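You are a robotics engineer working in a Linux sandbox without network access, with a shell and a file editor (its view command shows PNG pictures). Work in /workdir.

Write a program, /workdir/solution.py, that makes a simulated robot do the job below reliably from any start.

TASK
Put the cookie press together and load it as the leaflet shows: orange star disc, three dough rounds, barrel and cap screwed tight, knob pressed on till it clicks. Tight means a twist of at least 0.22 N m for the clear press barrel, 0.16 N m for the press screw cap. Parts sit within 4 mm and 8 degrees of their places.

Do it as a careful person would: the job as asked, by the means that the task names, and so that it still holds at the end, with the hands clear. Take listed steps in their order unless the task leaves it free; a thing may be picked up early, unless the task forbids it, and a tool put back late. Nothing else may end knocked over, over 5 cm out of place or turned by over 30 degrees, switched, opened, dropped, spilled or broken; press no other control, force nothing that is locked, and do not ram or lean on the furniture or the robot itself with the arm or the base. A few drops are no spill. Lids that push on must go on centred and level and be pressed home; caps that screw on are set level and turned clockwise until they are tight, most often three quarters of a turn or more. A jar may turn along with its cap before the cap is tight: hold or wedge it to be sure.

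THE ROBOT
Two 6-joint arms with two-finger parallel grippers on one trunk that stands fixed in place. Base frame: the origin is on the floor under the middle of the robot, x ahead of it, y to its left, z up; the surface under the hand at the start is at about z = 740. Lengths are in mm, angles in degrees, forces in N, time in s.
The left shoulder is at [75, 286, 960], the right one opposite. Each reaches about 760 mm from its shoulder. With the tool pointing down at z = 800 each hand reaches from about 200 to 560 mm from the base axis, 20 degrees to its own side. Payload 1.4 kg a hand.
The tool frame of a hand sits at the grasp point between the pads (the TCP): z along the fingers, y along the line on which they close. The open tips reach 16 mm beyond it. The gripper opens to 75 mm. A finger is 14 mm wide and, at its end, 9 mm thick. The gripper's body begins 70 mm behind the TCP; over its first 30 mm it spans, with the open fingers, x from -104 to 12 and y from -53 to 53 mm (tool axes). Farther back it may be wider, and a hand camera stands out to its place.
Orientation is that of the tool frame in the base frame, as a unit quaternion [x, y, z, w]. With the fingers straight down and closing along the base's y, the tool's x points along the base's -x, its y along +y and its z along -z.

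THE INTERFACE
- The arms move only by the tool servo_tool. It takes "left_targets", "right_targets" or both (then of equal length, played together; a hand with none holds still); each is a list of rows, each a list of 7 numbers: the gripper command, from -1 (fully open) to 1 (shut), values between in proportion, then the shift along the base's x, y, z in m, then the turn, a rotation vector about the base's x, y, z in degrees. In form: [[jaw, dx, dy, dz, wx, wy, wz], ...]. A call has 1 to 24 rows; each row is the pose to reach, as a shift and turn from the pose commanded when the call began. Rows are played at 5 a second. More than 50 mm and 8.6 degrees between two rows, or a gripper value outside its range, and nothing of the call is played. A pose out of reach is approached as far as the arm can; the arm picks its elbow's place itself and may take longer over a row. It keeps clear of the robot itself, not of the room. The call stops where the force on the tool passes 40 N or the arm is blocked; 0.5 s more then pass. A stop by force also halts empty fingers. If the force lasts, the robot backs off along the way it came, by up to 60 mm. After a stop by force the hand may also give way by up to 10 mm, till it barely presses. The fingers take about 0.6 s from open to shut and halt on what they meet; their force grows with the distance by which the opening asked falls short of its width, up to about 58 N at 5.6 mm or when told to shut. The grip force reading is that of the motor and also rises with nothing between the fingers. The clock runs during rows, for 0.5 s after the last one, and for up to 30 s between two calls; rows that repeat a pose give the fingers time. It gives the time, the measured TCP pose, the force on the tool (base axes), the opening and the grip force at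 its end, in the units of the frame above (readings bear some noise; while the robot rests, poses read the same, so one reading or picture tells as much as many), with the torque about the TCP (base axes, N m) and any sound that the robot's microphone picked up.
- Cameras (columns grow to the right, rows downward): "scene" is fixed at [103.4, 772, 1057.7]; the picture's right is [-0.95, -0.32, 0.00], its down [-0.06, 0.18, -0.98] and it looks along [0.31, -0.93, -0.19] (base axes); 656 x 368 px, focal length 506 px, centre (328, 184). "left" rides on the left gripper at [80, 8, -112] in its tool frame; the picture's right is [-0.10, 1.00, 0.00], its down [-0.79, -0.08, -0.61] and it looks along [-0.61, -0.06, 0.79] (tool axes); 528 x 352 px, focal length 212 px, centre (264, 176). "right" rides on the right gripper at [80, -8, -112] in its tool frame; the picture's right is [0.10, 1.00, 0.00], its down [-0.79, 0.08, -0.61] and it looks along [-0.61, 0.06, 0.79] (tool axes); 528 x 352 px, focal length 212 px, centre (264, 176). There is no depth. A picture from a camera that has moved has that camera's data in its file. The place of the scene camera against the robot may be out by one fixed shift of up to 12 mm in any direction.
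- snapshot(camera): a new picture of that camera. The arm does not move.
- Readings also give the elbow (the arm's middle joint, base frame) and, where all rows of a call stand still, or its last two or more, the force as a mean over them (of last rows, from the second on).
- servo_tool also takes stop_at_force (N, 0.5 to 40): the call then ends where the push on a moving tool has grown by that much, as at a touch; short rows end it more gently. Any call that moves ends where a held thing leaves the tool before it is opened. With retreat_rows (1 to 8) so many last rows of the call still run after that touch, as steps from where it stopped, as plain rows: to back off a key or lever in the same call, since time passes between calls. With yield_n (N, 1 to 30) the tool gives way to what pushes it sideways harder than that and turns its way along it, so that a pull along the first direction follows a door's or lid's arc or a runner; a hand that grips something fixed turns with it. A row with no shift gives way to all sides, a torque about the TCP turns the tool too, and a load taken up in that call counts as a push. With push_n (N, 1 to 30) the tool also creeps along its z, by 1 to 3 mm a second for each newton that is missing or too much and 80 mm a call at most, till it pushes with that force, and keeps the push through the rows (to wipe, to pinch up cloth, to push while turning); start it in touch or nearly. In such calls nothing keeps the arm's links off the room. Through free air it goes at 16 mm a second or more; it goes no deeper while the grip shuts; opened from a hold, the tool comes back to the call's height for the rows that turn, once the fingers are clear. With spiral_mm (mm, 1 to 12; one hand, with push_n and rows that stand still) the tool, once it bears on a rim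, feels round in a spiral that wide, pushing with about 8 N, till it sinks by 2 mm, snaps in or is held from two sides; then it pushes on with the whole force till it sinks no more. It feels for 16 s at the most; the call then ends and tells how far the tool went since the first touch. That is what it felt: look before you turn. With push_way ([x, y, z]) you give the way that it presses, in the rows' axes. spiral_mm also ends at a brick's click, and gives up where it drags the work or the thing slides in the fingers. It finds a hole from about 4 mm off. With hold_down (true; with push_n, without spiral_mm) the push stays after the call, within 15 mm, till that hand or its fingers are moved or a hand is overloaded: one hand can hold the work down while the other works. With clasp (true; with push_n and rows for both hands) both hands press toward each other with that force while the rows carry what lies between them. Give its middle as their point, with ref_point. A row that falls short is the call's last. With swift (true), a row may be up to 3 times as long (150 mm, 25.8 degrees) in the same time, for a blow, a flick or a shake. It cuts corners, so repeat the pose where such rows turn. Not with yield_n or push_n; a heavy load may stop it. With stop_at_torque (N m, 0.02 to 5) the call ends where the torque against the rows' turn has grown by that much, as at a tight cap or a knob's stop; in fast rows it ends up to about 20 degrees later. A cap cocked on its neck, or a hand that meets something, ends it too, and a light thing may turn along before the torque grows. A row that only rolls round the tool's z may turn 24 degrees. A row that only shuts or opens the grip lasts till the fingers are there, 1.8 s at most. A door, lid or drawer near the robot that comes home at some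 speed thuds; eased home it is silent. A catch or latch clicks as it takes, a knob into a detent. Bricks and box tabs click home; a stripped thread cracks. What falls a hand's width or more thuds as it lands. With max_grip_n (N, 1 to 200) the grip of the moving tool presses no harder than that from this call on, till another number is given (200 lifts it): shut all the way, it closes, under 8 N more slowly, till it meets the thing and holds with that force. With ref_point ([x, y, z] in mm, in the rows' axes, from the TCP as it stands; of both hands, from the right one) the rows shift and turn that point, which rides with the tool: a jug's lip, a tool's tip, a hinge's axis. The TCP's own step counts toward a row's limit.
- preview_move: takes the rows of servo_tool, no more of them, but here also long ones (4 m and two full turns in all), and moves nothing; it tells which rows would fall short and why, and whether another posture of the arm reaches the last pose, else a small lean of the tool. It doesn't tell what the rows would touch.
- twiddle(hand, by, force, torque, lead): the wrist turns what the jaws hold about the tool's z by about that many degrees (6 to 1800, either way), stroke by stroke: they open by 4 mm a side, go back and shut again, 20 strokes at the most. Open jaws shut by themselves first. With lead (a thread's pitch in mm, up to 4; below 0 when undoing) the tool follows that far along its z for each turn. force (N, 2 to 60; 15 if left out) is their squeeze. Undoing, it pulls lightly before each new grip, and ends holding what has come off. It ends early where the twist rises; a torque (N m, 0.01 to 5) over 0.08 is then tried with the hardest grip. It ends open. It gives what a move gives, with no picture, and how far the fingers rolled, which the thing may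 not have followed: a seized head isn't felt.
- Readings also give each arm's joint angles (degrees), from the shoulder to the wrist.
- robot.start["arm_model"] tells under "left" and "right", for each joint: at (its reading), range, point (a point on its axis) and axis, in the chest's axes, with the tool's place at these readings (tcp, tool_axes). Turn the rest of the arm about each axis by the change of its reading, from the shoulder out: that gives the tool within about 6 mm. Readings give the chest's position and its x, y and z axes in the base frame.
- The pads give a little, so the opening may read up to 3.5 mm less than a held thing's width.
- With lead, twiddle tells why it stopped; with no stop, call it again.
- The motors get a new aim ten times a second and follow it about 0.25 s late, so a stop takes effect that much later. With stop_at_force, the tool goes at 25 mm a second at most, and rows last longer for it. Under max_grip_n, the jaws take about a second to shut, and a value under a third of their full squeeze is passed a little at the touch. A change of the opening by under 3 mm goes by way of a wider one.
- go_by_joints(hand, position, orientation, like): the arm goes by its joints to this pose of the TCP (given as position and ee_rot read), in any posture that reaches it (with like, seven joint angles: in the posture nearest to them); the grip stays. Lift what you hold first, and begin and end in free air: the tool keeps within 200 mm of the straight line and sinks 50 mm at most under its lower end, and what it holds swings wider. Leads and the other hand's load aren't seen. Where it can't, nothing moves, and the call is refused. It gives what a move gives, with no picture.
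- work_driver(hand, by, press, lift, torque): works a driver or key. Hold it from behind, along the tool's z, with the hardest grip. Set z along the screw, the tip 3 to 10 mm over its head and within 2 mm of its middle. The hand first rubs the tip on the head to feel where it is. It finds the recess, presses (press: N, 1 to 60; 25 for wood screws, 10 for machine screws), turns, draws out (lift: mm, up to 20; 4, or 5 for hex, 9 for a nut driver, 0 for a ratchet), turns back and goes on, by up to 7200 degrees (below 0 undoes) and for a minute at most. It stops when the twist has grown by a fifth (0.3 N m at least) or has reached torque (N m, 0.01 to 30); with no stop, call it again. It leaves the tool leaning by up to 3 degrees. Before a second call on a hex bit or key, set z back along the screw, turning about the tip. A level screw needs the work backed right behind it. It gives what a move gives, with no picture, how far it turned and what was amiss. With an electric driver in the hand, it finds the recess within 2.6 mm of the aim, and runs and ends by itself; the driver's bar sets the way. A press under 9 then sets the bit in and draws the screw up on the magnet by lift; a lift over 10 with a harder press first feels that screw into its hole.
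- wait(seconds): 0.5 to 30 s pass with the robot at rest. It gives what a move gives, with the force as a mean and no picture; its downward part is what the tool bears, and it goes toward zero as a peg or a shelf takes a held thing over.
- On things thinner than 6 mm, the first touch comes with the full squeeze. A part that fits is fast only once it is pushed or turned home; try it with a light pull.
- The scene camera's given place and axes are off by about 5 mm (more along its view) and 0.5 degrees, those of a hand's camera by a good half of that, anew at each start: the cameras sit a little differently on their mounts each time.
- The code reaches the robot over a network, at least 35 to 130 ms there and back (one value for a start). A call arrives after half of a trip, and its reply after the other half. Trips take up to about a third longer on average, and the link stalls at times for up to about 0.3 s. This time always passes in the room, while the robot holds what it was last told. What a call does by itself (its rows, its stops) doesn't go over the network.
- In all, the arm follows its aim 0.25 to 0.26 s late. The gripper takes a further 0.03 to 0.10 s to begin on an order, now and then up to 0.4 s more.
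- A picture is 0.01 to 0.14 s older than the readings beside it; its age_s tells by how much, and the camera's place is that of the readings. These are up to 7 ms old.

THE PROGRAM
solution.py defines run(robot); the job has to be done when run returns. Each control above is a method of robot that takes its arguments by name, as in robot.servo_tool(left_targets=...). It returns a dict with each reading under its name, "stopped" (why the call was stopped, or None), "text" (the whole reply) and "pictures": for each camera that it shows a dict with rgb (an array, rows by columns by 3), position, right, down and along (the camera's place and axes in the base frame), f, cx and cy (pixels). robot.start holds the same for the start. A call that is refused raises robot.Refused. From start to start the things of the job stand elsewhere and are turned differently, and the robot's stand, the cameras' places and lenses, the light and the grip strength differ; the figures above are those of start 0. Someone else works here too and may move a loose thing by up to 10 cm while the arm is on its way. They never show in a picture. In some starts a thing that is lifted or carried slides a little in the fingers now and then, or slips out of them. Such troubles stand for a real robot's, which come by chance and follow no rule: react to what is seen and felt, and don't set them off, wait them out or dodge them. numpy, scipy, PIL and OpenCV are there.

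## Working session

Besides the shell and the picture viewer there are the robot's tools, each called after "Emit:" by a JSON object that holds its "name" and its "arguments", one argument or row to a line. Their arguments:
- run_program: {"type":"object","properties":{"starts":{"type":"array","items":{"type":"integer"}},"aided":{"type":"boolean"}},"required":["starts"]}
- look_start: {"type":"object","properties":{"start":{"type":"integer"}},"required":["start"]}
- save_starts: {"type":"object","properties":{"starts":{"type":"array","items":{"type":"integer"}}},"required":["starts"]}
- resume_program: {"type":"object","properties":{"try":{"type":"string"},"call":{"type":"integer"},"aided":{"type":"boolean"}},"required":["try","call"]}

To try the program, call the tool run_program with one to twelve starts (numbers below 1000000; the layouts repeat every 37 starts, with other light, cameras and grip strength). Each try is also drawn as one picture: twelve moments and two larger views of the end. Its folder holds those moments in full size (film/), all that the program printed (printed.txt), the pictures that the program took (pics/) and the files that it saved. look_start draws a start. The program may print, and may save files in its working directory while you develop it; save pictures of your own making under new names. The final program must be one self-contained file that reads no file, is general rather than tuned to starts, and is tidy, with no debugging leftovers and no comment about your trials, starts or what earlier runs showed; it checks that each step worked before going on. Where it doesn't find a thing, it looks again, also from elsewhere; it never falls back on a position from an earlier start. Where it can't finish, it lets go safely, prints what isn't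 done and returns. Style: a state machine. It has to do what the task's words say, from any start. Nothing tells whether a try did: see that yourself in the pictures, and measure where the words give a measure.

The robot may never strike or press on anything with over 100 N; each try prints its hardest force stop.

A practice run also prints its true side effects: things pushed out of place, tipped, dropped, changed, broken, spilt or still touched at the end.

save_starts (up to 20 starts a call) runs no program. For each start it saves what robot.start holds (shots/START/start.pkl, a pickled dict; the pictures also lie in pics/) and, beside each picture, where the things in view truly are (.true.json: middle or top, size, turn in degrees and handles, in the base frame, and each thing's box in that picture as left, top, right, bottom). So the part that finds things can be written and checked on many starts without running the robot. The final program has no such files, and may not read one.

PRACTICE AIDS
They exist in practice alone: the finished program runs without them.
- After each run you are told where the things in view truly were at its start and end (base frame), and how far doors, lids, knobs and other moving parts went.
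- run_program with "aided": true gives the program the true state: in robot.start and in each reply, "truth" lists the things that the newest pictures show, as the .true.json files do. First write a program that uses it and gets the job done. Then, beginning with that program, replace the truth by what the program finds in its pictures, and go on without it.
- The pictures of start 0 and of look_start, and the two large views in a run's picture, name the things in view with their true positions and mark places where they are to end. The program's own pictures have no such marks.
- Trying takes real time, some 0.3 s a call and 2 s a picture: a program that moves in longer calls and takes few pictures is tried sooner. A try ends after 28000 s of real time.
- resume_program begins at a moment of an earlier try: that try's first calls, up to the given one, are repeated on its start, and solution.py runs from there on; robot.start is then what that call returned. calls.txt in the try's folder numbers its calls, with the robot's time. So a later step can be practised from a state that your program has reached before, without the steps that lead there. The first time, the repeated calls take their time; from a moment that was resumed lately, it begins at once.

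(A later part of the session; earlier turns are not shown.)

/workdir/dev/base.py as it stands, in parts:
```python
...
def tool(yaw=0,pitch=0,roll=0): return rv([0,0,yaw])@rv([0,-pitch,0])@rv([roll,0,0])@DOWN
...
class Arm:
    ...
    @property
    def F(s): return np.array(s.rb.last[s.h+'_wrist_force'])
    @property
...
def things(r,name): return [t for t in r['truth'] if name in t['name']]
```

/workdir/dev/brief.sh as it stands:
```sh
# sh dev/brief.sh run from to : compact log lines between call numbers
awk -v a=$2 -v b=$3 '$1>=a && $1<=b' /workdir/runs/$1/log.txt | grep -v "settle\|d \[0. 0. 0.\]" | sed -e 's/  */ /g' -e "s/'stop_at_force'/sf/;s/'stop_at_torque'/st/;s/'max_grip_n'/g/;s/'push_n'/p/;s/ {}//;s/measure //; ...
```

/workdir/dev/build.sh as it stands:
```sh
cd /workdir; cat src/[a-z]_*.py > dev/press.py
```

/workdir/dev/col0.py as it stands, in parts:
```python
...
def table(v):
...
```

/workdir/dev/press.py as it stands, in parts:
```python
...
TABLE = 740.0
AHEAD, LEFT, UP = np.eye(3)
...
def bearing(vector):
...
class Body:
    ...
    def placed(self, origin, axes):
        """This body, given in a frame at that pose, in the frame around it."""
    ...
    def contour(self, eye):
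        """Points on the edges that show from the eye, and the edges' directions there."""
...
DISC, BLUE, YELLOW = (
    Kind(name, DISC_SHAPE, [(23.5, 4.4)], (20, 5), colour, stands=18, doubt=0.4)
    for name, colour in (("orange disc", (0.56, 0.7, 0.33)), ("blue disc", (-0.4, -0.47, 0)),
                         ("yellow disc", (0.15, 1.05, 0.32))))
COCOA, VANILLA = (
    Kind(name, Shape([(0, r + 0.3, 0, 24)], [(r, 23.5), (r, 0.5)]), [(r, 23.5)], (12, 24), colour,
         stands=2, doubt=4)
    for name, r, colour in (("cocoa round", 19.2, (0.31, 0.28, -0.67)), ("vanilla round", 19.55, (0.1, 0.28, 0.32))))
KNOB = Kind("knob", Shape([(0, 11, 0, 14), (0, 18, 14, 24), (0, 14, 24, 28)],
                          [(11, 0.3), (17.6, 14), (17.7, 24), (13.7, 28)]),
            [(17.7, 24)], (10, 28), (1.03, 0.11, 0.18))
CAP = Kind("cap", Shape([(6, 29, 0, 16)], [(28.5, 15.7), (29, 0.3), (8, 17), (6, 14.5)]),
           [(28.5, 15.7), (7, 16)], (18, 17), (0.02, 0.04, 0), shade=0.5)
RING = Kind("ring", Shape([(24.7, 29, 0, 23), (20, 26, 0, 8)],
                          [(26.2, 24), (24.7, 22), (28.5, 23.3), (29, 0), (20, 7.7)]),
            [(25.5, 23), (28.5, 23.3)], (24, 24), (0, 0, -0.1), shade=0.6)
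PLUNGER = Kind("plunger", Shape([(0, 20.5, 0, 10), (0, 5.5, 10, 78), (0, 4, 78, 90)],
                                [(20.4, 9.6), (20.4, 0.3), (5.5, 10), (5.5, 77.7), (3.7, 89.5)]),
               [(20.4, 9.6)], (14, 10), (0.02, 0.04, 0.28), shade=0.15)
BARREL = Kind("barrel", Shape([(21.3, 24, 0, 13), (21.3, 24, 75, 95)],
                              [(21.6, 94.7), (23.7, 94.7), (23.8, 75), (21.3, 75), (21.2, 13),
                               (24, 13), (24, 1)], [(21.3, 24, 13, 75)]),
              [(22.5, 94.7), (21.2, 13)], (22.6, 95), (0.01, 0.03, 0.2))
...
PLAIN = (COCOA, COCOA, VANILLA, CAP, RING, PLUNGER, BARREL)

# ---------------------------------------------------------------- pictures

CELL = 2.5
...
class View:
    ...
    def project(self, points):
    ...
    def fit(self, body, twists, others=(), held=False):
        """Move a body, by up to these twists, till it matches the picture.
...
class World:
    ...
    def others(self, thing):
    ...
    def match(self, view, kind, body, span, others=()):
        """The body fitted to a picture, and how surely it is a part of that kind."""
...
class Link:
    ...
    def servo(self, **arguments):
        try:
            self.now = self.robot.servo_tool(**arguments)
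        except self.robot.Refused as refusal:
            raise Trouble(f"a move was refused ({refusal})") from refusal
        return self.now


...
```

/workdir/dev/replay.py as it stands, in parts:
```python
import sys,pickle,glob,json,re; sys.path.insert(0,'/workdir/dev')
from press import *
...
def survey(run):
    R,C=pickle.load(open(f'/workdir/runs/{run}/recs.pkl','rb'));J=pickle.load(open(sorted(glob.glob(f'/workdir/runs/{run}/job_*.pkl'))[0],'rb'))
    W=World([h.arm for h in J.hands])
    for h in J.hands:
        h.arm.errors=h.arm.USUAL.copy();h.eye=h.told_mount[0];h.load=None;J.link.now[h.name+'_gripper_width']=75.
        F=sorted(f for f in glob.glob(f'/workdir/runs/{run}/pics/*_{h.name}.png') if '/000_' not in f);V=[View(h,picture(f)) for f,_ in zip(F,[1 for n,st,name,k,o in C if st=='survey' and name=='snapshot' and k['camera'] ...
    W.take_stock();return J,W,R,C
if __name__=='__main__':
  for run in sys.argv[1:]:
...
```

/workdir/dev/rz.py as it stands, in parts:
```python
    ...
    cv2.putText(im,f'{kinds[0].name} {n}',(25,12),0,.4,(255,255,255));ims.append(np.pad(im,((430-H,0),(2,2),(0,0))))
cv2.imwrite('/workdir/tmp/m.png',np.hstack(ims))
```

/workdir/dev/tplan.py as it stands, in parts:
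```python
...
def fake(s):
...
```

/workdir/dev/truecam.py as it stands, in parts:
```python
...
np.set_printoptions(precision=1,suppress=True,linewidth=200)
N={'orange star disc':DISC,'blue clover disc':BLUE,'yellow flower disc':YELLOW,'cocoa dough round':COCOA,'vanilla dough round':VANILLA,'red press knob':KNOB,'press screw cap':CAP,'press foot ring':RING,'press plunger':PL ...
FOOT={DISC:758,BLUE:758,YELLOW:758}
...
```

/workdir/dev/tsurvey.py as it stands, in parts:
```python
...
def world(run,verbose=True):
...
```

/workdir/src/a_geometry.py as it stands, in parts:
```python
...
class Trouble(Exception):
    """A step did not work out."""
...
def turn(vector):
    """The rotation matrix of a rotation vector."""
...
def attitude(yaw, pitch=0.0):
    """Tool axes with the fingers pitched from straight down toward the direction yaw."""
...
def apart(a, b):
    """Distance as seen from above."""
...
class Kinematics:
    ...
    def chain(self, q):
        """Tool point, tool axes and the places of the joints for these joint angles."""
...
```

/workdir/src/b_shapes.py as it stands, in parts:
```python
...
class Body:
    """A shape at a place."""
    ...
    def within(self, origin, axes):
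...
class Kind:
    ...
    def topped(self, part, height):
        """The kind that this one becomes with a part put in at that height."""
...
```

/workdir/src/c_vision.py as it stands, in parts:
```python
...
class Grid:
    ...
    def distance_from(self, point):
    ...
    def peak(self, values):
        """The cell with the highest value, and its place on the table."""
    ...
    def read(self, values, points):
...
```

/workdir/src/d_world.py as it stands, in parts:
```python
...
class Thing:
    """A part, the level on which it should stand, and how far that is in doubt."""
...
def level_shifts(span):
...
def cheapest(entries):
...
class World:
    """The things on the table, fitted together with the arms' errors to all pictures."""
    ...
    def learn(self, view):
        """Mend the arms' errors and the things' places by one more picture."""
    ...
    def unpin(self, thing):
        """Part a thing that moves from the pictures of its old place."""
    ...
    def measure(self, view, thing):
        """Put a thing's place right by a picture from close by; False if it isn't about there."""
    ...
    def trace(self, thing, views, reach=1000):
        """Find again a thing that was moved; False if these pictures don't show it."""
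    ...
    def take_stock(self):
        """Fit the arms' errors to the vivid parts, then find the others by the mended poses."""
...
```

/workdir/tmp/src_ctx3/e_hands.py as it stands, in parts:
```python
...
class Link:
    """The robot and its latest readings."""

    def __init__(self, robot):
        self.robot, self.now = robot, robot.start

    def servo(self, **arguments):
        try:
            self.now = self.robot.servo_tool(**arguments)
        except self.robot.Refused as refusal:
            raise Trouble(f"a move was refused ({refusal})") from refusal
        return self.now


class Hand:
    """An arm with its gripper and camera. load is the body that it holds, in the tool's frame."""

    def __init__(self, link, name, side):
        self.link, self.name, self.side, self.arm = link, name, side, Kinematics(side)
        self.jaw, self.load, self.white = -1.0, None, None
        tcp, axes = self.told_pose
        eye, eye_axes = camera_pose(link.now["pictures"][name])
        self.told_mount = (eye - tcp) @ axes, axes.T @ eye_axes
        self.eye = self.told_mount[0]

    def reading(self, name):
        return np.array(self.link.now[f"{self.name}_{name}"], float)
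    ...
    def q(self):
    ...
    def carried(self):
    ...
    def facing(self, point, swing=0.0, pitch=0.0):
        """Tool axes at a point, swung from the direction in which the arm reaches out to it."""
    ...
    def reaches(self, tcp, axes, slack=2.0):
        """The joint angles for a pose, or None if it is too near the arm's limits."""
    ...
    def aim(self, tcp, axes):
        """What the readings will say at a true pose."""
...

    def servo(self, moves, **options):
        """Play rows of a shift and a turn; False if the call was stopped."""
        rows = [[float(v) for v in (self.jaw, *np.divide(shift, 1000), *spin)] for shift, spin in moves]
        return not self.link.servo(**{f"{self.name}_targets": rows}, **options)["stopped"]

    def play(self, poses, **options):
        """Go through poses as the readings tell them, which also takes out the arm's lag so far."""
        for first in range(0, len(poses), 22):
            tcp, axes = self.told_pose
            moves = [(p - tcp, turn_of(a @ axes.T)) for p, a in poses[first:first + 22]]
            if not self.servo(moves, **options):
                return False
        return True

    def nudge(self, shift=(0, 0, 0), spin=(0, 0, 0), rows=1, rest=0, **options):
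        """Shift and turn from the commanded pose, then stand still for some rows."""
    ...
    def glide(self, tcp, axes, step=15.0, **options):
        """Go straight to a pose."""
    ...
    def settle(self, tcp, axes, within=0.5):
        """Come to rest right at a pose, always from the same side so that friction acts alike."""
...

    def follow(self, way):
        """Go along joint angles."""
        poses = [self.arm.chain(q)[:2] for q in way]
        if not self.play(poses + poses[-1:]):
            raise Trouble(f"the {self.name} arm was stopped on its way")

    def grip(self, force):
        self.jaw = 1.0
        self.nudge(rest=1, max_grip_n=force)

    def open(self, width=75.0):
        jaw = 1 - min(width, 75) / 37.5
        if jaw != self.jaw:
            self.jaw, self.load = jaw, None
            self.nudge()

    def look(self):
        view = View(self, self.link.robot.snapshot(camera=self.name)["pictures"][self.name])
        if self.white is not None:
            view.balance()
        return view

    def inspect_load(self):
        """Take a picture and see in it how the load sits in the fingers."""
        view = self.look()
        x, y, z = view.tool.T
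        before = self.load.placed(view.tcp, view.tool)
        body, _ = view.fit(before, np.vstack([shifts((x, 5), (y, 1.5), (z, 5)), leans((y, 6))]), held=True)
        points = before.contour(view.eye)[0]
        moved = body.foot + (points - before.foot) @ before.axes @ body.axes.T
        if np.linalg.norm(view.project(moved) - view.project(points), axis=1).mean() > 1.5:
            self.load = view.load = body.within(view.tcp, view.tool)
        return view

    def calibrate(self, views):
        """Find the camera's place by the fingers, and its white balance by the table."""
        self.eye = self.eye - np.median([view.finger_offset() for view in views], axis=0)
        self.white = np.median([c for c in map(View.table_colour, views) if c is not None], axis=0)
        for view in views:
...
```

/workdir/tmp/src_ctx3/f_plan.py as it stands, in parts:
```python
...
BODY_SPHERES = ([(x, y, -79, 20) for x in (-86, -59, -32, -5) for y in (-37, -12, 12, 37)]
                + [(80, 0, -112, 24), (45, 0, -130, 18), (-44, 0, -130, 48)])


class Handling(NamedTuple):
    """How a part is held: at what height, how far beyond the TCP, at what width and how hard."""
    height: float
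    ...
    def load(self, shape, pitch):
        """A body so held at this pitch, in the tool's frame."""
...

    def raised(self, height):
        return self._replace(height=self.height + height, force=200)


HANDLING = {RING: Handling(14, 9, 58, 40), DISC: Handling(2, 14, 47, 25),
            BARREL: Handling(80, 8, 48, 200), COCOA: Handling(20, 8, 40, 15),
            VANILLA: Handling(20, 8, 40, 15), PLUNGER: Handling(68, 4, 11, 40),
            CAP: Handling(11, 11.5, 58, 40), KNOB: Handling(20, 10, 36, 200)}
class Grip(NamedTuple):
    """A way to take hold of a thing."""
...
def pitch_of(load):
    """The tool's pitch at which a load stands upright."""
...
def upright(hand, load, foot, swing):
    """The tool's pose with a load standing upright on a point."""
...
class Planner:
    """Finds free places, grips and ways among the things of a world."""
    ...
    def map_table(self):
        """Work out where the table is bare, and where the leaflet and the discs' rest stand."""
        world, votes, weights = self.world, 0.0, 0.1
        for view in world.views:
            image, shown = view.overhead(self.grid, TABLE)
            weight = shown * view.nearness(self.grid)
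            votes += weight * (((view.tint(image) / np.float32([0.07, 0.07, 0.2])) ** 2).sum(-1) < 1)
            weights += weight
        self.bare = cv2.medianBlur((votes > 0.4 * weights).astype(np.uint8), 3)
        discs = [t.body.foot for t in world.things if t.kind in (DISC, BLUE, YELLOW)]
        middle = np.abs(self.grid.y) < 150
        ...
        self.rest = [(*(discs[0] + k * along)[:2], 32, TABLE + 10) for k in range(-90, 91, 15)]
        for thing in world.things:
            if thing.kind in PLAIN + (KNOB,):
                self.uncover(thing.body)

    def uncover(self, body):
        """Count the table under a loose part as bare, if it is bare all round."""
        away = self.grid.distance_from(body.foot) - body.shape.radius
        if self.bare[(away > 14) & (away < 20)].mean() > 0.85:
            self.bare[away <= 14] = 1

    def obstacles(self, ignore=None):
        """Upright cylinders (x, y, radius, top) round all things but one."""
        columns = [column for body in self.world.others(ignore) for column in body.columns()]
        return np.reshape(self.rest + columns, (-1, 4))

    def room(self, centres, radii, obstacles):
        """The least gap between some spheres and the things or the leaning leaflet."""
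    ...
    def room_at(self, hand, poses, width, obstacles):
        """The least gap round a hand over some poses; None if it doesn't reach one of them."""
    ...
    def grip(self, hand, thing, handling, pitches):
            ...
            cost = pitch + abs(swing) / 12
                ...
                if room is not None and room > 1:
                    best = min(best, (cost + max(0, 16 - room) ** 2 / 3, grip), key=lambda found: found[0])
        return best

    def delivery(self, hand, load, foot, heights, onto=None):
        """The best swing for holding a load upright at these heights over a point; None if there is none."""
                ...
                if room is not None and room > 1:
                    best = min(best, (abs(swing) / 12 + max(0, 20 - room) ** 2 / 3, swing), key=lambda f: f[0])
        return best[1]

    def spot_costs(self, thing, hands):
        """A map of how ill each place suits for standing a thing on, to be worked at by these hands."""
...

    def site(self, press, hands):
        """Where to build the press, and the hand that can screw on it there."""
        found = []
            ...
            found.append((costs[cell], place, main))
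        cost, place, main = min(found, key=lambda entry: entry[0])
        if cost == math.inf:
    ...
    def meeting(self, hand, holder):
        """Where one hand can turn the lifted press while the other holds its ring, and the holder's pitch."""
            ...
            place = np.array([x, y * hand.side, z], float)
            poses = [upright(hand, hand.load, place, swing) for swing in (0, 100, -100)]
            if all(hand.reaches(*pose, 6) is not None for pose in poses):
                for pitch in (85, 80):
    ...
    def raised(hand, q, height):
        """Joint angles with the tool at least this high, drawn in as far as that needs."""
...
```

```bash
cd /workdir; python3 - <<'E'
s=open('src/e_hands.py').read()
a=s.index('    def servo(self, moves');b=s.index('    def play(self')
s=s[:a]+'''    def servo(self, moves, **options):
        """Play rows of a shift and a turn; False if the call was stopped."""
        rows = [[float(v) for v in (self.jaw, *np.divide(shift, 1000), *spin)] for shift, spin in moves]
        stopped = self.link.servo(**{f"{self.name}_targets": rows}, **options)["stopped"]
        if self.load is not None and (self.width < 3 or "left the tool" in (stopped or "")):
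            self.lost, self.load = self.carried, None
            raise Trouble(f"the {self.name} hand lost its load")
        return not stopped

'''+s[b:]
s=s.replace('''self.jaw, self.load, self.white = -1.0, None, None''','''self.jaw, self.load, self.lost, self.white = -1.0, None, None, None''')
s=s.replace('''    """An arm with its gripper and camera. load is the body that it holds, in the tool's frame."""''','''    """An arm with its gripper and camera.

    load is the body that it holds, in the tool's frame; lost is where the last one slipped out.
    """''')
s=s.replace('''        self.robot, self.now = robot, robot.start
''','''        self.robot, self.now, self.heard = robot, robot.start, ""
''')
s=s.replace('''from refusal
        return self.now''','''from refusal
        self.heard += str(self.now.get("heard", ""))
        return self.now''')
s=s.replace('''"""The robot and its latest readings."""''','''"""The robot, its latest readings and the sounds that it has heard."""''')
a=s.index('    def follow(self');b=s.index('    def look(self')
s=s[:a]+'''    def follow(self, way):
        """Go along joint angles."""
        poses = [self.arm.chain(q)[:2] for q in way]
        if not self.play(poses + poses[-1:]):
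            raise Trouble(f"the {self.name} arm was stopped on its way")

    def sink(self, depth, force=5.0):
        """Feel downward, by about this depth at most, till the tool bears on something."""
        tcp, axes = self.pose
        way = self.aim(tcp - depth * UP, axes)[0] - self.aim(tcp, axes)[0]
        push = {"push_n": force, "push_way": list(way / np.linalg.norm(way))}
        height, rows = tcp[2], min(23, int(depth / 4))
        while height > tcp[2] - depth - 8:
            self.nudge(rest=rows, **push)
            before, height, rows = height, self.pose[0][2], 2
            if before - height < 1.5:
                return

    def withdraw(self, distance):
        """Go back and up, as far as the arm reaches."""
        tcp, axes = self.pose
        for share, way in itertools.product((1, 0.75, 0.5, 0.25), (UP - axes[:, 2], -axes[:, 2])):
            goal = tcp + share * distance * way / np.linalg.norm(way)
            if self.reaches(goal, axes, 0) is not None:
                self.glide(goal, axes, 10)
                return

    def grip(self, force):
        self.jaw = 1.0
        self.nudge(rest=1, max_grip_n=force)

    def open(self, width=75.0):
        jaw = 1 - min(width, 75) / 37.5
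        if jaw != self.jaw:
            self.jaw, self.load = jaw, None
            self.nudge()

'''+s[b:]
open('src/e_hands.py','w').write(s)

s=open('src/f_plan.py').read()
a=s.index('        for thing in world.things:\n            if thing.kind in PLAIN');b=s.index('    def obstacles')
s=s[:a]+'''        for thing in world.things:
            if thing.kind in PLAIN + (KNOB,):
                away = self.grid.distance_from(thing.body.foot) - thing.body.shape.radius
                if self.bare[(away > 14) & (away < 20)].mean() > 0.88:
                    self.bare[away <= 14] = 1
            if thing.doubt > 1:
                self.ground(thing)

    def ground(self, thing):
        """Take a thing's level for sure where it stands on the bare table, and doubt it elsewhere."""
        under = self.bare[self.grid.distance_from(thing.body.foot) < thing.body.shape.radius + 3]
        thing.doubt = 0.2 if under.size and under.mean() > 0.95 else 4.0
        if thing.doubt < 1:
            thing.level = thing.body.foot[2] = TABLE

'''+s[b:]
s=s.replace('''    def site(self, press, hands):''','''    def spot(self, thing, hand):
        """A free place near a thing where this hand can stand it and take it well again."""
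        away = self.grid.distance_from(hand.arm.base)
        costs = self.spot_costs(thing, [hand]) + np.where((230 < away) & (away < 600), 0, math.inf)
        costs += 0.3 * self.grid.distance_from(thing.body.foot) + (np.abs(away - 380) - 90).clip(0)
        cell, place = self.grid.peak(-costs)
        if costs[cell] == math.inf:
            raise Trouble(f"there is no free place for the {thing.kind.name}")
        return place

    def site(self, press, hands):''')
s=s.replace('''cost, place, main = min(found, key=lambda entry: entry[0])''','''cost, place, main = cheapest(found)''')
s=s.replace('''best = min(best, (cost + max(0, 16 - room) ** 2 / 3, grip), key=lambda found: found[0])''','''best = cheapest([best, (cost + max(0, 16 - room) ** 2 / 3, grip)])''')
s=s.replace('''best = min(best, (abs(swing) / 12 + max(0, 20 - room) ** 2 / 3, swing), key=lambda f: f[0])''','''best = cheapest([best, (abs(swing) / 12 + max(0, 20 - room) ** 2 / 3, swing)])''')
open('src/f_plan.py','w').write(s)
E
cat > src/g_job.py <<'E'
# ---------------------------------------------------------------- the job

class Step(NamedTuple):
    """A part's place in the press.

    Heights are those of its foot over the table: where it ends up, where it meets the press when
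    it is off centre, and how low it gets in the hand. twist is what it is screwed to, in N m.
    """
    kind: Kind
    seat: float
    mouth: float
    release: float
    twist: float = 0.0


STEPS = (Step(DISC, 8, 24, 24), Step(BARREL, 13, 24, 17.5, 0.22), Step(COCOA, 13, 108, 98),
         Step(VANILLA, 37, 108, 98), Step(COCOA, 61, 108, 98), Step(PLUNGER, 85, 108, 85),
         Step(CAP, 96, 175, 101, 0.16), Step(KNOB, 165, 175, 165))
WIND = 108.0

# Poses of the left hand (x, y, z, yaw, pitch); the right one's are mirrored.
PARK = (230, 390, 1000, 25, 0)
LOOKOUTS = ((330, 300, 990, 0, 0), (400, 260, 980, -5, 30), (470, 130, 930, -100, 15),
            (350, 70, 980, -35, 25), (270, 90, 960, -60, -5), (400, 10, 920, 30, 5), (300, 150, 910, 10, 12))


def mirrored(hand, x, y, z, yaw, pitch):
    return np.array([x, y * hand.side, z], float), attitude(yaw * hand.side, pitch)


class Job:
    """The state machine. Each state is a method that returns the next one."""

    TRIES = 8

    def __init__(self, robot):
        self.link = Link(robot)
        self.hands = Hand(self.link, "left", 1), Hand(self.link, "right", -1)
        self.world = World([hand.arm for hand in self.hands])
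        self.planner = Planner(self.world)
        self.hand = self.main = self.hands[1]
        self.press = self.before = self.part = self.carrying = None
        self.stage, self.swing = self.survey, 0.0
        self.done = self.troubles = self.misses = self.rounds = 0

    @property
    def step(self):
        return STEPS[self.done]

    def run(self, state=None):
        state = state or self.survey
        while state:
            try:
                state = state()
            except Trouble as trouble:
                print(f"{state.__name__}: {trouble}")
                self.troubles += 1
                state = self.recover if self.troubles < self.TRIES else self.give_up

    # ------------------------------------------------------------ getting about and looking

    def other(self, hand):
        return self.hands[hand is self.hands[0]]

    def travel(self, hand, tcp, axes):
        goal = hand.reaches(tcp, axes, -1)
        if goal is None:
            raise Trouble(f"the {hand.name} arm can't reach far enough")
        hand.follow(self.planner.way(hand, goal))

    def park(self, hand):
        self.travel(hand, *mirrored(hand, *PARK))

    def use(self, hand):
        """Go on with this hand, with the other one out of the way."""
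        if hand is not self.hand:
            self.park(self.hand)
            self.hand = hand
        return hand

    def scout(self, hand):
        """Pictures from the lookouts that are clear; each round has other ones."""
        self.use(hand).open()
        shift = 30 * turn(100 * self.rounds * UP)[:, 0] * (self.rounds > 0)
        for lookout in LOOKOUTS:
            tcp, axes = mirrored(hand, *lookout)
            if (self.planner.room_at(hand, [(tcp + shift, axes)], 75, self.planner.obstacles()) or 0) > 25:
                self.travel(hand, tcp + shift, axes)
                yield hand.look()

    def seek(self, thing):
        """Look all over the table for a thing that has left its place."""
        views = []
        self.rounds += 1
        for hand in (self.hand, self.other(self.hand)):
            for view in self.scout(hand):
                views.append(view)
                if len(views) > 1 and self.world.trace(thing, views[-3:]):
                    return
        raise Trouble(f"the {thing.kind.name} is nowhere to be seen")

    def confirm(self, view, thing):
        """Whether a thing is still at its place; if not, find out where it went."""
        if view.load is None:
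            self.world.learn(view)
        before = thing.body
        if self.world.measure(view, thing):
            return apart(before.foot, thing.body.foot) < 5
        if not self.world.trace(thing, [view], 140):
            if view.load is not None:
                raise Trouble(f"the {thing.kind.name} has left its place")
            self.seek(thing)
        self.planner.ground(thing)
        return False

    # ------------------------------------------------------------ handling

    def best_grip(self, thing, handling, place, heights):
        """The best grip of either hand with which a thing can also be held upright over a place."""
        found = []
        for hand in self.hands:
            pitches = [pitch for pitch in range(0, 56, 5) if self.planner.delivery(
                hand, handling.load(thing.kind.shape, pitch), place(hand), heights, self.press) is not None]
            cost, grip = self.planner.grip(hand, thing, handling, pitches)
            found.append((cost + 4 * (hand is not self.hand), grip))
        return cheapest(found)[1]

    def press_grip(self):
        """The grip with which the next part can be put into the press."""
        heights = self.step.release, self.step.mouth + 32
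        return self.best_grip(self.part, HANDLING[self.step.kind], lambda hand: self.press.body.foot, heights)

    def screwing_grip(self):
        """A grip from straight above on the press's top part, with the wrist wound back."""
        handling = HANDLING[self.step.kind].raised(self.step.seat + 2)
        return Grip(self.main, self.main.facing(self.press.body.foot, WIND), handling)

    def take(self, thing, choose):
        """Grip a thing in the way that choose gives, following it if it is moved meanwhile."""
        for _ in range(6):
            grip = choose()
            if grip is None:
                raise Trouble(f"there is no way to take the {thing.kind.name}")
            hand = self.use(grip.hand)
            hand.open(grip.handling.opening)
            self.travel(hand, *grip.pose(thing.body, Planner.HOVER))
            if self.confirm(hand.look(), thing):
                break
        else:
            raise Trouble(f"the {thing.kind.name} doesn't stay put")
        self.world.unpin(thing)
        pose = grip.pose(thing.body)
        hand.glide(*grip.pose(thing.body, 28), 12)
        for _ in range(3):
            if hand.glide(*pose, 5, stop_at_force=10) or np.linalg.norm(hand.pose[0] - pose[0]) < 4:
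                break
        else:
            raise Trouble(f"the fingers met something on their way to the {thing.kind.name}")
        hand.settle(*pose, within=1.5)
        hand.grip(grip.handling.force)
        if not -4.5 < hand.width - grip.handling.width < 1.5 + thing.doubt:
            raise Trouble(f"the fingers missed the {thing.kind.name}")
        return grip

    def lift(self, thing, grip):
        """See how a thing that was just gripped sits in the fingers, and raise it."""
        hand = grip.hand
        held = thing.body.within(*hand.pose)
        axes = attitude(0, pitch_of(held)).T
        point = (held.foot + grip.handling.height * held.axes[:, 2]) * [1, 0, 1]
        hand.load = Body(held.shape, point - grip.handling.height * axes[:, 2], axes)
        hand.load = hand.look().fit(hand.carried, level_shifts(3), held=True)[0].within(*hand.pose)
        self.world.things.remove(thing)
        self.carrying = thing
        hand.glide(hand.pose[0] + 12 * UP, grip.axes, 6)
        hand.glide(*grip.pose(thing.body, Planner.HOVER))

    def let_go(self, hand):
        hand.nudge(3 * UP)
        hand.open(hand.width + 26)
        self.carrying = None
        hand.withdraw(Planner.HOVER)

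    def set_down(self, place=None):
        """Stand the load on the table, at this place or at a free one close by."""
        hand, thing = self.hand, self.carrying
        thing.body = hand.carried
        place = self.planner.spot(thing, hand) if place is None else place
        swing = self.planner.delivery(hand, hand.load, place, (0, 35))
        if swing is None:
            raise Trouble(f"the {thing.kind.name} can't be set down")
        self.travel(hand, *upright(hand, hand.load, place + 35 * UP, swing))
        hand.inspect_load()
        hand.glide(*upright(hand, hand.load, place + 12 * UP, swing), 8)
        hand.sink(12)
        self.stand(thing, hand.carried.foot)
        self.let_go(hand)
        self.confirm(hand.look(), thing)

    def stand(self, thing, point):
        """Enter a thing as standing on the table under a point."""
        thing.body = Body(thing.kind.shape, [point[0], point[1], TABLE])
        self.world.things.append(thing)
        self.planner.ground(thing)

    def over_press(self, height):
        return upright(self.hand, self.hand.load, self.press.body.foot + height * UP, self.swing)

    def restack(self, height):
        """Have the press's shape show the step's part at this height."""
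        self.world.unpin(self.press)
        self.press.kind = self.before.topped(self.step.kind, height)
        self.press.body = Body(self.press.kind.shape, self.press.body.foot)

    # ------------------------------------------------------------ states

    def survey(self):
        """Look over the table with both hands and find all the parts."""
        for hand in self.hands:
            views = list(self.scout(hand))
            hand.calibrate(views)
            self.world.views += views
        self.rounds += 1
        self.world.take_stock()
        missing = [kind.name for kind in self.world.missing() if kind not in (BLUE, YELLOW)]
        if missing:
            raise Trouble(f"not found: {', '.join(missing)}")
        self.planner.map_table()
        self.press = next(thing for thing in self.world.things if thing.kind is RING)
        self.stage = self.place_ring
        return self.stage

    def place_ring(self):
        """Have the ring stand where both hands can work at it."""
        ring = self.press
        place, self.main = self.planner.site(ring, self.hands)
        if apart(place, ring.body.foot) > 2 * CELL:
            self.lift(ring, self.take(ring, lambda: self.best_grip(ring, HANDLING[RING], lambda _: place, (0, 35))))
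            self.set_down(place)
        self.stage = self.fetch
        return self.stage

    def fetch(self):
        """Pick up the next part."""
        parts = [thing for thing in self.world.things if thing.kind is self.step.kind]
        self.part = min(parts, key=lambda thing: apart(thing.body.foot, self.press.body.foot))
        self.before, self.misses = self.press.kind, 0
        if self.part.doubt > 1 or self.press_grip() is None:
            return self.relocate
        self.lift(self.part, self.take(self.part, self.press_grip))
        return self.line_up

    def relocate(self):
        """Move a part that stands unevenly or far out to a place where it can be gripped well."""
        part, handling = self.part, HANDLING[self.step.kind]

        def choose():
            grips = (self.best_grip(part, way, lambda hand: self.planner.spot(part, hand), (0, 35))
                     for way in (handling, handling.stretched()))
            return next(filter(None, grips), None)

        self.lift(part, self.take(part, choose))
        self.set_down()
        return self.fetch

    def line_up(self):
        """Hold the part just over the press, centred on it by the camera."""
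        hand, step, press = self.hand, self.step, self.press
        for gap in (32, 24, 16):
            self.swing = self.planner.delivery(hand, hand.load, press.body.foot, (step.release, step.mouth + gap), press)
            if self.swing is not None:
                break
        else:
            raise Trouble(f"the {step.kind.name} can't be brought to the press")
        self.travel(hand, *self.over_press(step.mouth + gap))
        if not self.confirm(hand.inspect_load(), press):
            self.misses += 1
            if self.misses > 4:
                raise Trouble("the press doesn't stay put")
            return self.line_up
        hand.glide(*self.over_press(step.mouth + 6), 5)
        hand.settle(*self.over_press(step.mouth + 6))
        return self.insert

    def insert(self):
        """Let the part sink into its place, and tell by how low it gets whether it has gone in."""
        hand, step = self.hand, self.step
        self.world.unpin(self.press)
        self.link.heard = ""
        hand.sink(step.mouth + 6 - step.release)
        if step.kind is KNOB and hand.carried.foot[2] - TABLE < step.mouth - 1:
            hand.sink(5, 14)
        height = hand.carried.foot[2] - TABLE
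        if height < step.release + 4 or "snap" in self.link.heard:
            self.let_go(hand)
            return self.inspect
        hand.glide(*self.over_press(step.mouth + 14), 6)
        self.misses += 1
        if self.misses > 2:
            raise Trouble(f"the {step.kind.name} doesn't go in")
        return self.line_up

    def inspect(self):
        """See that the part has gone to its place."""
        step = self.step
        view = self.hand.look()
        self.restack(step.release if step.twist else step.seat)
        self.confirm(view, self.press)
        self.stage = self.run_down if step.twist else self.advance
        return self.stage

    def run_down(self):
        """Screw the part most of the way down while the press stands on the table."""
        for _ in range(2):
            hand = self.take(self.press, self.screwing_grip).hand
            for _ in range(2):
                hand.nudge(spin=-WIND * UP, rows=13, push_n=8, push_way=list(-UP))
            self.let_go(hand)
        self.restack(self.step.seat + 1)
        self.stage = self.tighten
        return self.stage

    def tighten(self):
        """Lift the press, hold its ring with the other hand and turn the part till it is tight."""
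        hand, holder = self.main, self.other(self.main)
        self.lift(self.press, self.take(self.press, self.screwing_grip))
        site = self.press.body.foot
        place, pitch = self.planner.meeting(hand, holder)
        self.travel(hand, *upright(hand, hand.load, place, WIND))
        hand.inspect_load()
        self.hold_ring(holder, hand.carried, pitch)
        tight = self.twist(hand)
        self.free_ring(holder)
        if tight:
            self.restack(self.step.seat)
            self.stage = self.advance
        self.set_down(site)
        if not tight:
            raise Trouble(f"the {self.step.kind.name} isn't tight yet")
        return self.stage

    def hold_ring(self, holder, press, pitch):
        ring = press.foot + 12 * UP
        axes = holder.facing(ring, 0, pitch)
        holder.open()
        self.world.things.append(Thing(self.press.kind, press))
        try:
            self.travel(holder, ring - 90 * axes[:, 2], axes)
        finally:
            self.world.things.pop()
        holder.glide(ring - 50 * axes[:, 2], axes)
        holder.look()
        holder.glide(ring - 4 * axes[:, 2], axes, 8, stop_at_force=10)
        holder.settle(ring - 4 * axes[:, 2], axes, within=1.5)
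        holder.grip(200)
        if not -4.5 < holder.width - HANDLING[RING].width < 1.5:
            raise Trouble("the fingers missed the ring")

    def free_ring(self, holder):
        holder.open()
        tcp, axes = holder.pose
        holder.glide(tcp - 86 * axes[:, 2], axes)
        self.park(holder)

    def twist(self, hand):
        """Turn clockwise as far as the wrist goes; True once the torque is well past the step's."""
        def left():
            return WIND - hand.side * hand.q[5]

        friction = 0.0
        while left() > 5:
            angle = min(66.0, left())
            if not hand.nudge(spin=-angle * UP, rows=int(angle / 3), stop_at_torque=0.15):
                break
            friction = np.clip(hand.reading("torque")[2], 0.05, 0.2)
        while left() > -6:
            hand.nudge(spin=-2.5 * UP, rest=1)
            if hand.reading("torque")[2] > self.step.twist + 0.25 + max(friction, 0.05):
                return True
        return False

    def advance(self):
        self.done, self.troubles = self.done + 1, 0
        self.stage = self.fetch if self.done < len(STEPS) else self.finish
        return self.stage

    def finish(self):
        self.park(self.hand)

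    def recover(self):
        """Free the hands, stand on the table what they hold, find what they lost and try again."""
        hand, holder = self.hand, self.other(self.hand)
        if apart(holder.pose[0], hand.pose[0]) < 150:
            self.free_ring(holder)
        if hand.load is not None:
            self.set_down()
            return self.stage
        thing, self.carrying = self.carrying, None
        hand.withdraw(25) if thing else None
        hand.open(hand.width + 26)
        hand.withdraw(Planner.HOVER)
        if thing:
            self.stand(thing, hand.lost.foot)
            self.confirm(hand.look(), thing)
        return self.stage

    def give_up(self):
        print("not done:", ", ".join(step.kind.name for step in STEPS[self.done:]))


def run(robot):
    Job(robot).run()
E
python3 - <<'E'
def sub(f,a,b):
    s=open(f).read();assert a in s,(f,a);open(f,'w').write(s.replace(a,b))
sub('/workdir/src/f_plan.py','''    def raised(self, height):
        return self._replace(height=self.height + height, force=200)
''','''    def raised(self, height):
        return self._replace(height=self.height + height, force=200)

    def stretched(self):
        """With the very tips, for a thing at the end of the arm's reach."""
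        return self._replace(height=self.height + 1, beyond=self.beyond + 6)
''')
sub('/workdir/src/f_plan.py','for swing in (0, 100, -100)]','for swing in (0, WIND, -WIND)]')
sub('/workdir/src/f_plan.py','if all(hand.reaches(*pose, 6) is not None','if all(hand.reaches(*pose, 4) is not None')
sub('/workdir/src/g_job.py','WIND = 108.0\n','')
sub('/workdir/src/f_plan.py','''(-44, 0, -130, 48)])
''','''(-44, 0, -130, 48)])

# How far the wrist is wound either way for a stroke of screwing.
WIND = 108.0
''')
E
sh dev/build.sh; cd dev; python3 - <<'E'
from tplan import *
J=fake(0)
for h in J.hands:
    f=np.array([350,100*h.side,840.])
    print(h.name,[np.round(h.reaches(f,h.facing(f,s),-20)) for s in(108,0,-108)])
E
```

```text
left [array([ 28.,  22., 110.,  47.,  90., 101.]), array([35., 33., 94., 53., 90.,  0.]), array([  42.,   22.,  110.,   47.,   90., -101.])]
right [array([  42.,   22.,  110.,   47.,   90., -101.]), array([35., 33., 94., 53., 90.,  0.]), array([ 28.,  22., 110.,  47.,  90., 101.])]
```

```bash
cd /workdir; python3 - <<'E'
def sub(f,a,b):
    s=open(f).read();assert a in s,(f,a);open(f,'w').write(s.replace(a,b))
f='src/g_job.py'
sub(f,'return WIND - hand.side * hand.q[5]','return WIND + hand.side * hand.q[5]')
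sub(f,'while left() > -6:','while left() > -4:')
sub('src/f_plan.py','WIND = 108.0','WIND = 110.0')
sub(f,'''        for hand in self.hands:
            pitches = [pitch for pitch in range(0, 56, 5) if self.planner.delivery(
                hand, handling.load(thing.kind.shape, pitch), place(hand), heights, self.press) is not None]
''','''        for hand in self.hands:
            goal = self.planner.spot(thing, hand) if place is None else place
            pitches = [pitch for pitch in PITCHES if self.planner.delivery(
                hand, handling.load(thing.kind.shape, pitch), goal, heights, self.press) is not None]
''')
sub(f,'def best_grip(self, thing, handling, place, heights):','def best_grip(self, thing, handling, place=None, heights=(0, 35)):')
sub(f,'''"""The best grip of either hand with which a thing can also be held upright over a place."""''','''"""The best grip of either hand that can also hold a thing upright over this place, or a free one."""''')
sub(f,'lambda hand: self.press.body.foot, heights','self.press.body.foot, heights')
sub(f,'HANDLING[RING], lambda _: place, (0, 35))','HANDLING[RING], place)')
sub(f,'''
        def choose():
            grips = (self.best_grip(part, way, lambda hand: self.planner.spot(part, hand), (0, 35))
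                     for way in (handling, handling.stretched()))
            return next(filter(None, grips), None)

        self.lift(part, self.take(part, choose))
''','''        self.lift(part, self.take(
            part, lambda: self.best_grip(part, handling) or self.best_grip(part, handling.stretched())))
''')
sub(f,'''
# Poses of the left''','''PITCHES = range(0, 56, 5)

# Poses of the left''')
sub(f,'''    def confirm(self, view, thing):''','''    def visit(self, thing):
        """A picture of a thing from close above."""
        above = Handling(thing.body.shape.height + 20, 0, 75, 0)
        for hand in (self.hand, self.other(self.hand)):
            _, grip = self.planner.grip(hand, thing, above, PITCHES)
            if grip:
                self.use(hand).open()
                self.travel(hand, *grip.pose(thing.body, 25))
                break
        return self.hand.look()

    def confirm(self, view, thing):''')
sub(f,'''        if hand.load is not None:
            self.set_down()
            return self.stage
        thing, self.carrying = self.carrying, None
        hand.withdraw(25) if thing else None
        hand.open(hand.width + 26)
        hand.withdraw(Planner.HOVER)
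        if thing:
            self.stand(thing, hand.lost.foot)
            self.confirm(hand.look(), thing)
        return self.stage
''','''        if hand.load is not None:
            self.set_down()
        elif self.carrying:
            thing, self.carrying = self.carrying, None
            self.stand(thing, hand.lost.foot)
            hand.withdraw(Planner.HOVER)
            hand.open()
            self.confirm(hand.look(), thing)
        else:
            hand.open(hand.width + 26)
            hand.withdraw(Planner.HOVER)
        if self.press:
            self.confirm(self.visit(self.press), self.press)
        return self.stage
''')
E
cat > dev/harness.py <<'E'
import sys,time,pickle,copy,functools,traceback; sys.path.insert(0,'/workdir/dev')
import press as P
from press import *
np.set_printoptions(precision=1,suppress=True,linewidth=200)
NAMES={'orange disc':'orange','blue disc':'blue cl','yellow disc':'yellow fl','cocoa round':'cocoa','vanilla round':'vanilla','knob':'press knob','cap':'screw cap','ring':'foot ring','plunger':'plunger','barrel':'barrel','press':'foot ring'}
class S: n=0;t=0;truth=[];job=None;state='';recs=[];f=None;calls=[];seen=[]
def log(*a): print(f'{S.n} t{S.t:.0f}',*a,file=S.f,flush=True)
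def true_of(name,near):
    T=[t for t in S.truth if NAMES[name] in t['name']]
    return min(T,key=lambda t:np.linalg.norm(np.array(t['centre'])-near)) if T else None
def show(t): return 'none' if t is None else f"{[int(x) for x in t['centre']]} y{t.get('yaw',0):.0f} T{t.get('tilt')} z{t['foot_top_z'][0]:.0f}"
class Rec:
    def __init__(s,r): s.r=r;s.start=r.start;s.Refused=r.Refused
    def __getattr__(s,n):
        def g(**k):
            o=getattr(s.r,n)(**k);S.n+=1;S.t=o.get('t',S.t)
            if o.get('truth'): S.truth=o['truth']
            S.calls.append((S.n,S.state,n,k,{a:b for a,b in o.items() if a not in('pictures','text')}))
            if n=='servo_tool':
                S.job.link.now=o
                h='left' if 'left_targets' in k else 'right';opt={a:b for a,b in k.items() if 'targets' not in a and a!='push_way'}
                ex={a:b for a,b in o.items() if a in('heard',) or 'since' in a}
                if o['stopped'] or ex or set(opt)-{'stop_at_force'} or S.state in('insert','tighten'):
                    H=S.job.hands[h=='right'];p,R=H.pose
                    log('   .',h[0],opt,'foot' if H.load else 'tcp',H.carried.foot if H.load else p,'yaw%.0f'%bearing([R[1,1],-R[0,1]]),'F',H.reading('wrist_force'),'Tz',o[h+'_torque'][2],'w',H.width,(o['stopped'] or '')[:90],ex or '')
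            return o
        return g
def slim(v):
    v=copy.copy(v);v.name=v.hand.name;v.hand=None;v.sightings=[];return v
def hook(cls,name):
    def deco(f):
        old=getattr(cls,name);new=lambda *a,**k:f(old,*a,**k);new.__name__=new.__qualname__=name;setattr(cls,name,new)
    return deco
def part_name():
    J=S.job;return (J.carrying or J.press).kind.name
@hook(World,'measure')
def _(old,W,view,thing,*a):
    prior=thing.body;r=old(W,view,thing,*a);t=true_of(thing.kind.name,thing.body.middle)
    q=W.match(view,thing.kind,thing.body,1,W.others(thing))[1]
    S.recs.append(dict(tag='measure',n=S.n,state=S.state,done=S.job.done,kind=thing.kind,prior=prior,body=thing.body,others=W.others(thing),truth=S.truth,ok=r))
    s=''
    if view.load is not None and t:
        b=view.load.placed(view.tcp,view.tool);u=true_of(part_name(),b.middle)
        if u:
            e=(b.middle-thing.body.foot)-(np.array(u['centre'])-[*t['centre'][:2],740]);a=view.tool[:,1]
            s=f"ERR {part_name()[:7]} {view.hand.name[0]} out {e@np.cross(a,UP):.1f} side {e@a:.1f} z {e[2]:.1f} pitch {pitch_of(view.load):.0f} T{u['tilt']}"
    log('  measure',thing.kind.name,r,'q%.2f'%q,thing.body.foot,'moved',thing.body.foot-prior.foot,'true',show(t),s)
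    return r
@hook(Hand,'inspect_load')
def _(old,H,*a):
    prior=H.load;v=old(H,*a);b=H.load
    S.recs.append(dict(tag='load',n=S.n,state=S.state,done=S.job.done,prior=prior,body=b,truth=S.truth))
    if b is not prior: log('  LOAD',b.foot,'d',b.middle-prior.middle,'pitch %.1f d%.1f'%(pitch_of(b),pitch_of(b)-pitch_of(prior)),'w',H.width,'true',show(true_of(part_name(),H.carried.middle)))
    return v
@hook(Hand,'look')
def _(old,H):
    v=old(H);S.seen.append((dict(tag='look',n=S.n,state=S.state,done=S.job.done,truth=S.truth,press=S.job.press and (S.job.press.kind,S.job.press.body)),v,v.load))
    return v
@hook(Hand,'settle')
def _(old,H,tcp,axes,**k):
    n=S.n;e=H.pose[0]-tcp;r=old(H,tcp,axes,**k);log('  settle',e,'->',H.pose[0]-tcp,S.n-n,'calls');return r
@hook(Hand,'sink')
def _(old,H,*a,**k):
    r=old(H,*a,**k)
    if H.load: log('  SUNK',part_name(),'to %.1f'%(H.carried.foot[2]-740),'want',S.job.step.release if S.state=='insert' else 0)
    return r
@hook(World,'trace')
def _(old,W,thing,*a):
    r=old(W,thing,*a);log('  TRACE',thing.kind.name,r,thing.body.foot,'true',show(true_of(thing.kind.name,thing.body.middle)));return r
STATES=[n for n in vars(Job)][list(vars(Job)).index('survey'):]
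def dump(J):
    rb,J.link.robot=J.link.robot,None;rg=[(v.rgb,v.free) for v in J.world.views]
    for v in J.world.views: v.rgb=v.free=None
    pickle.dump(J,open(f'job_{S.n}.pkl','wb'));J.link.robot=rb
    for v,(a,b) in zip(J.world.views,rg): v.rgb,v.free=a,b
for name in STATES:
    if callable(getattr(Job,name)) and getattr(Job,name).__code__.co_argcount==1:
        def f(old,J,name=name):
            S.state=name
            if name!='advance': log(name.upper(),J.step.kind.name if J.done<len(STEPS) else '')
            if name in('fetch','tighten','run_down','recover','place_ring','finish'): dump(J)
            if name=='fetch' and J.done>=S.until: return None
            try: return old(J)
            except Trouble as e: log('TROUBLE',e);raise
        hook(Job,name)(f)
def go(robot,until=99,resume=None,state=None,n=0):
    S.f=open('log.txt','w');S.until=until;rb=Rec(robot);S.n=n
    try:
        if resume:
            J=pickle.load(open(resume,'rb'));J.link.robot=rb;J.link.now=robot.start;S.job=J;J.run(getattr(J,state))
        else: J=S.job=Job(rb);J.run()
        log('END',J.done);print('done',J.done,'t',S.t,'cpu %.0f'%time.process_time())
    except Exception: traceback.print_exc(file=S.f);S.f.flush();print(traceback.format_exc()[-600:])
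    finally:
        for r,v,_ in S.seen:
            w=slim(v);w.rgb=cv2.imencode('.png',w.rgb)[1];w.free=cv2.imencode('.png',w.free)[1];S.recs.append(dict(r,view=w))
        pickle.dump((S.recs,S.calls),open('recs.pkl','wb'))
E
cat > dev/show.py <<'E'
"""python3 dev/show.py run n1 n2 ... : crops of the recorded views with fitted contours"""
import sys,pickle; sys.path.insert(0,'/workdir/dev')
from press import *
def load(run):
    R,C=pickle.load(open(f'/workdir/runs/{run}/recs.pkl','rb'));V={}
    for r in R:
        if r['tag']=='look': v=V[r['n']]=r['view'];v.rgb=cv2.imdecode(v.rgb,-1);v.free=cv2.imdecode(v.free,-1)
    for r in R: r['view']=V.get(r['n'])
    return R,C
def crop(v,bodies,centre=None,half=70,scale=3,label=''):
    c=v.project(bodies[0].middle if centre is None else centre)
    M=np.float32([[scale,0,-(c[0]-half-.5)*scale-.5],[0,scale,-(c[1]-half-.5)*scale-.5]])
    im=cv2.warpAffine(v.rgb[...,::-1],M,(int(2*half*scale),)*2,flags=cv2.INTER_CUBIC)
    for b,col in zip(bodies,[(0,255,0),(255,0,255),(0,255,255)]):
        for p in (v.project(b.contour(v.eye)[0])-c+half)*scale: 
            x,y=int(p[0]),int(p[1])
            if 0<=x<im.shape[1]-1 and 0<=y<im.shape[0]-1: im[y:y+2,x:x+1]=col
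    cv2.putText(im,label,(3,14),0,.5,(0,0,255),1);return im
def sheet(ims,cols=4):
    cols=min(cols,len(ims));ims=ims+[ims[0]*0]*(-len(ims)%cols);cv2.imwrite('/workdir/tmp/m.png',np.vstack([np.hstack(ims[i:i+cols]) for i in range(0,len(ims),cols)]))
if __name__=='__main__':
    ims=[];full=False
    for a in sys.argv[1:]:
        if a=='full': full=True;continue
        if 'start' in a: R=load(a)[0];run=a;continue
        rs=[r for r in R if r['n']==int(a)];v=rs[0]['view']
        bs=[r['body'] if r['tag']=='measure' else r['body'].placed(v.tcp,v.tool) for r in rs if 'body' in r][::-1]
        if full: ims.append(v.rgb[...,::-1].copy());cv2.putText(ims[-1],f"{run[-7:]} {a}",(3,14),0,.5,(0,0,255),1)
        else: ims.append(crop(v,bs,None if bs else v.tcp+v.tool[:,2]*30,label=f"{run[-7:]} {a} {rs[0]['state']}",half=65,scale=2.5))
    sheet(ims,2 if full else 4)
E
cat > dev/sum.sh <<'E'
# sh dev/sum.sh runs... : one short digest for each try
for r in "$@"; do for d in /workdir/runs/${r}*; do echo "== $(basename $d): $(tail -1 $d/log.txt)"
grep -o "ERR.*" $d/log.txt | awk '{k=($3=="l"||$3=="r")?0:1; printf "%s/%s(%s,%s,%s) ", substr($2,1,3),$(3+k),$(5+k),$(7+k),$(9+k)} END {print ""}'
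grep "SUNK" $d/log.txt | awk '{printf "%s %.1f  ", substr($4,1,3), $(NF-2)-$NF} END {print ""}'
grep "TROUBLE\|TRACE\|LOAD\|RELOC\|Error\|left the tool\|crack" $d/log.txt | sed -e 's/  */ /g' | cut -c1-140 | head -${N:-14}
done; done
E
sh dev/build.sh; python3 -c "
import sys; sys.path.insert(0,'dev'); import harness"; cat > solution.py <<'E'
import sys; sys.path.insert(0,'/workdir/dev')
from harness import go
def run(robot): go(robot)
E
```

```text
(no output)
```

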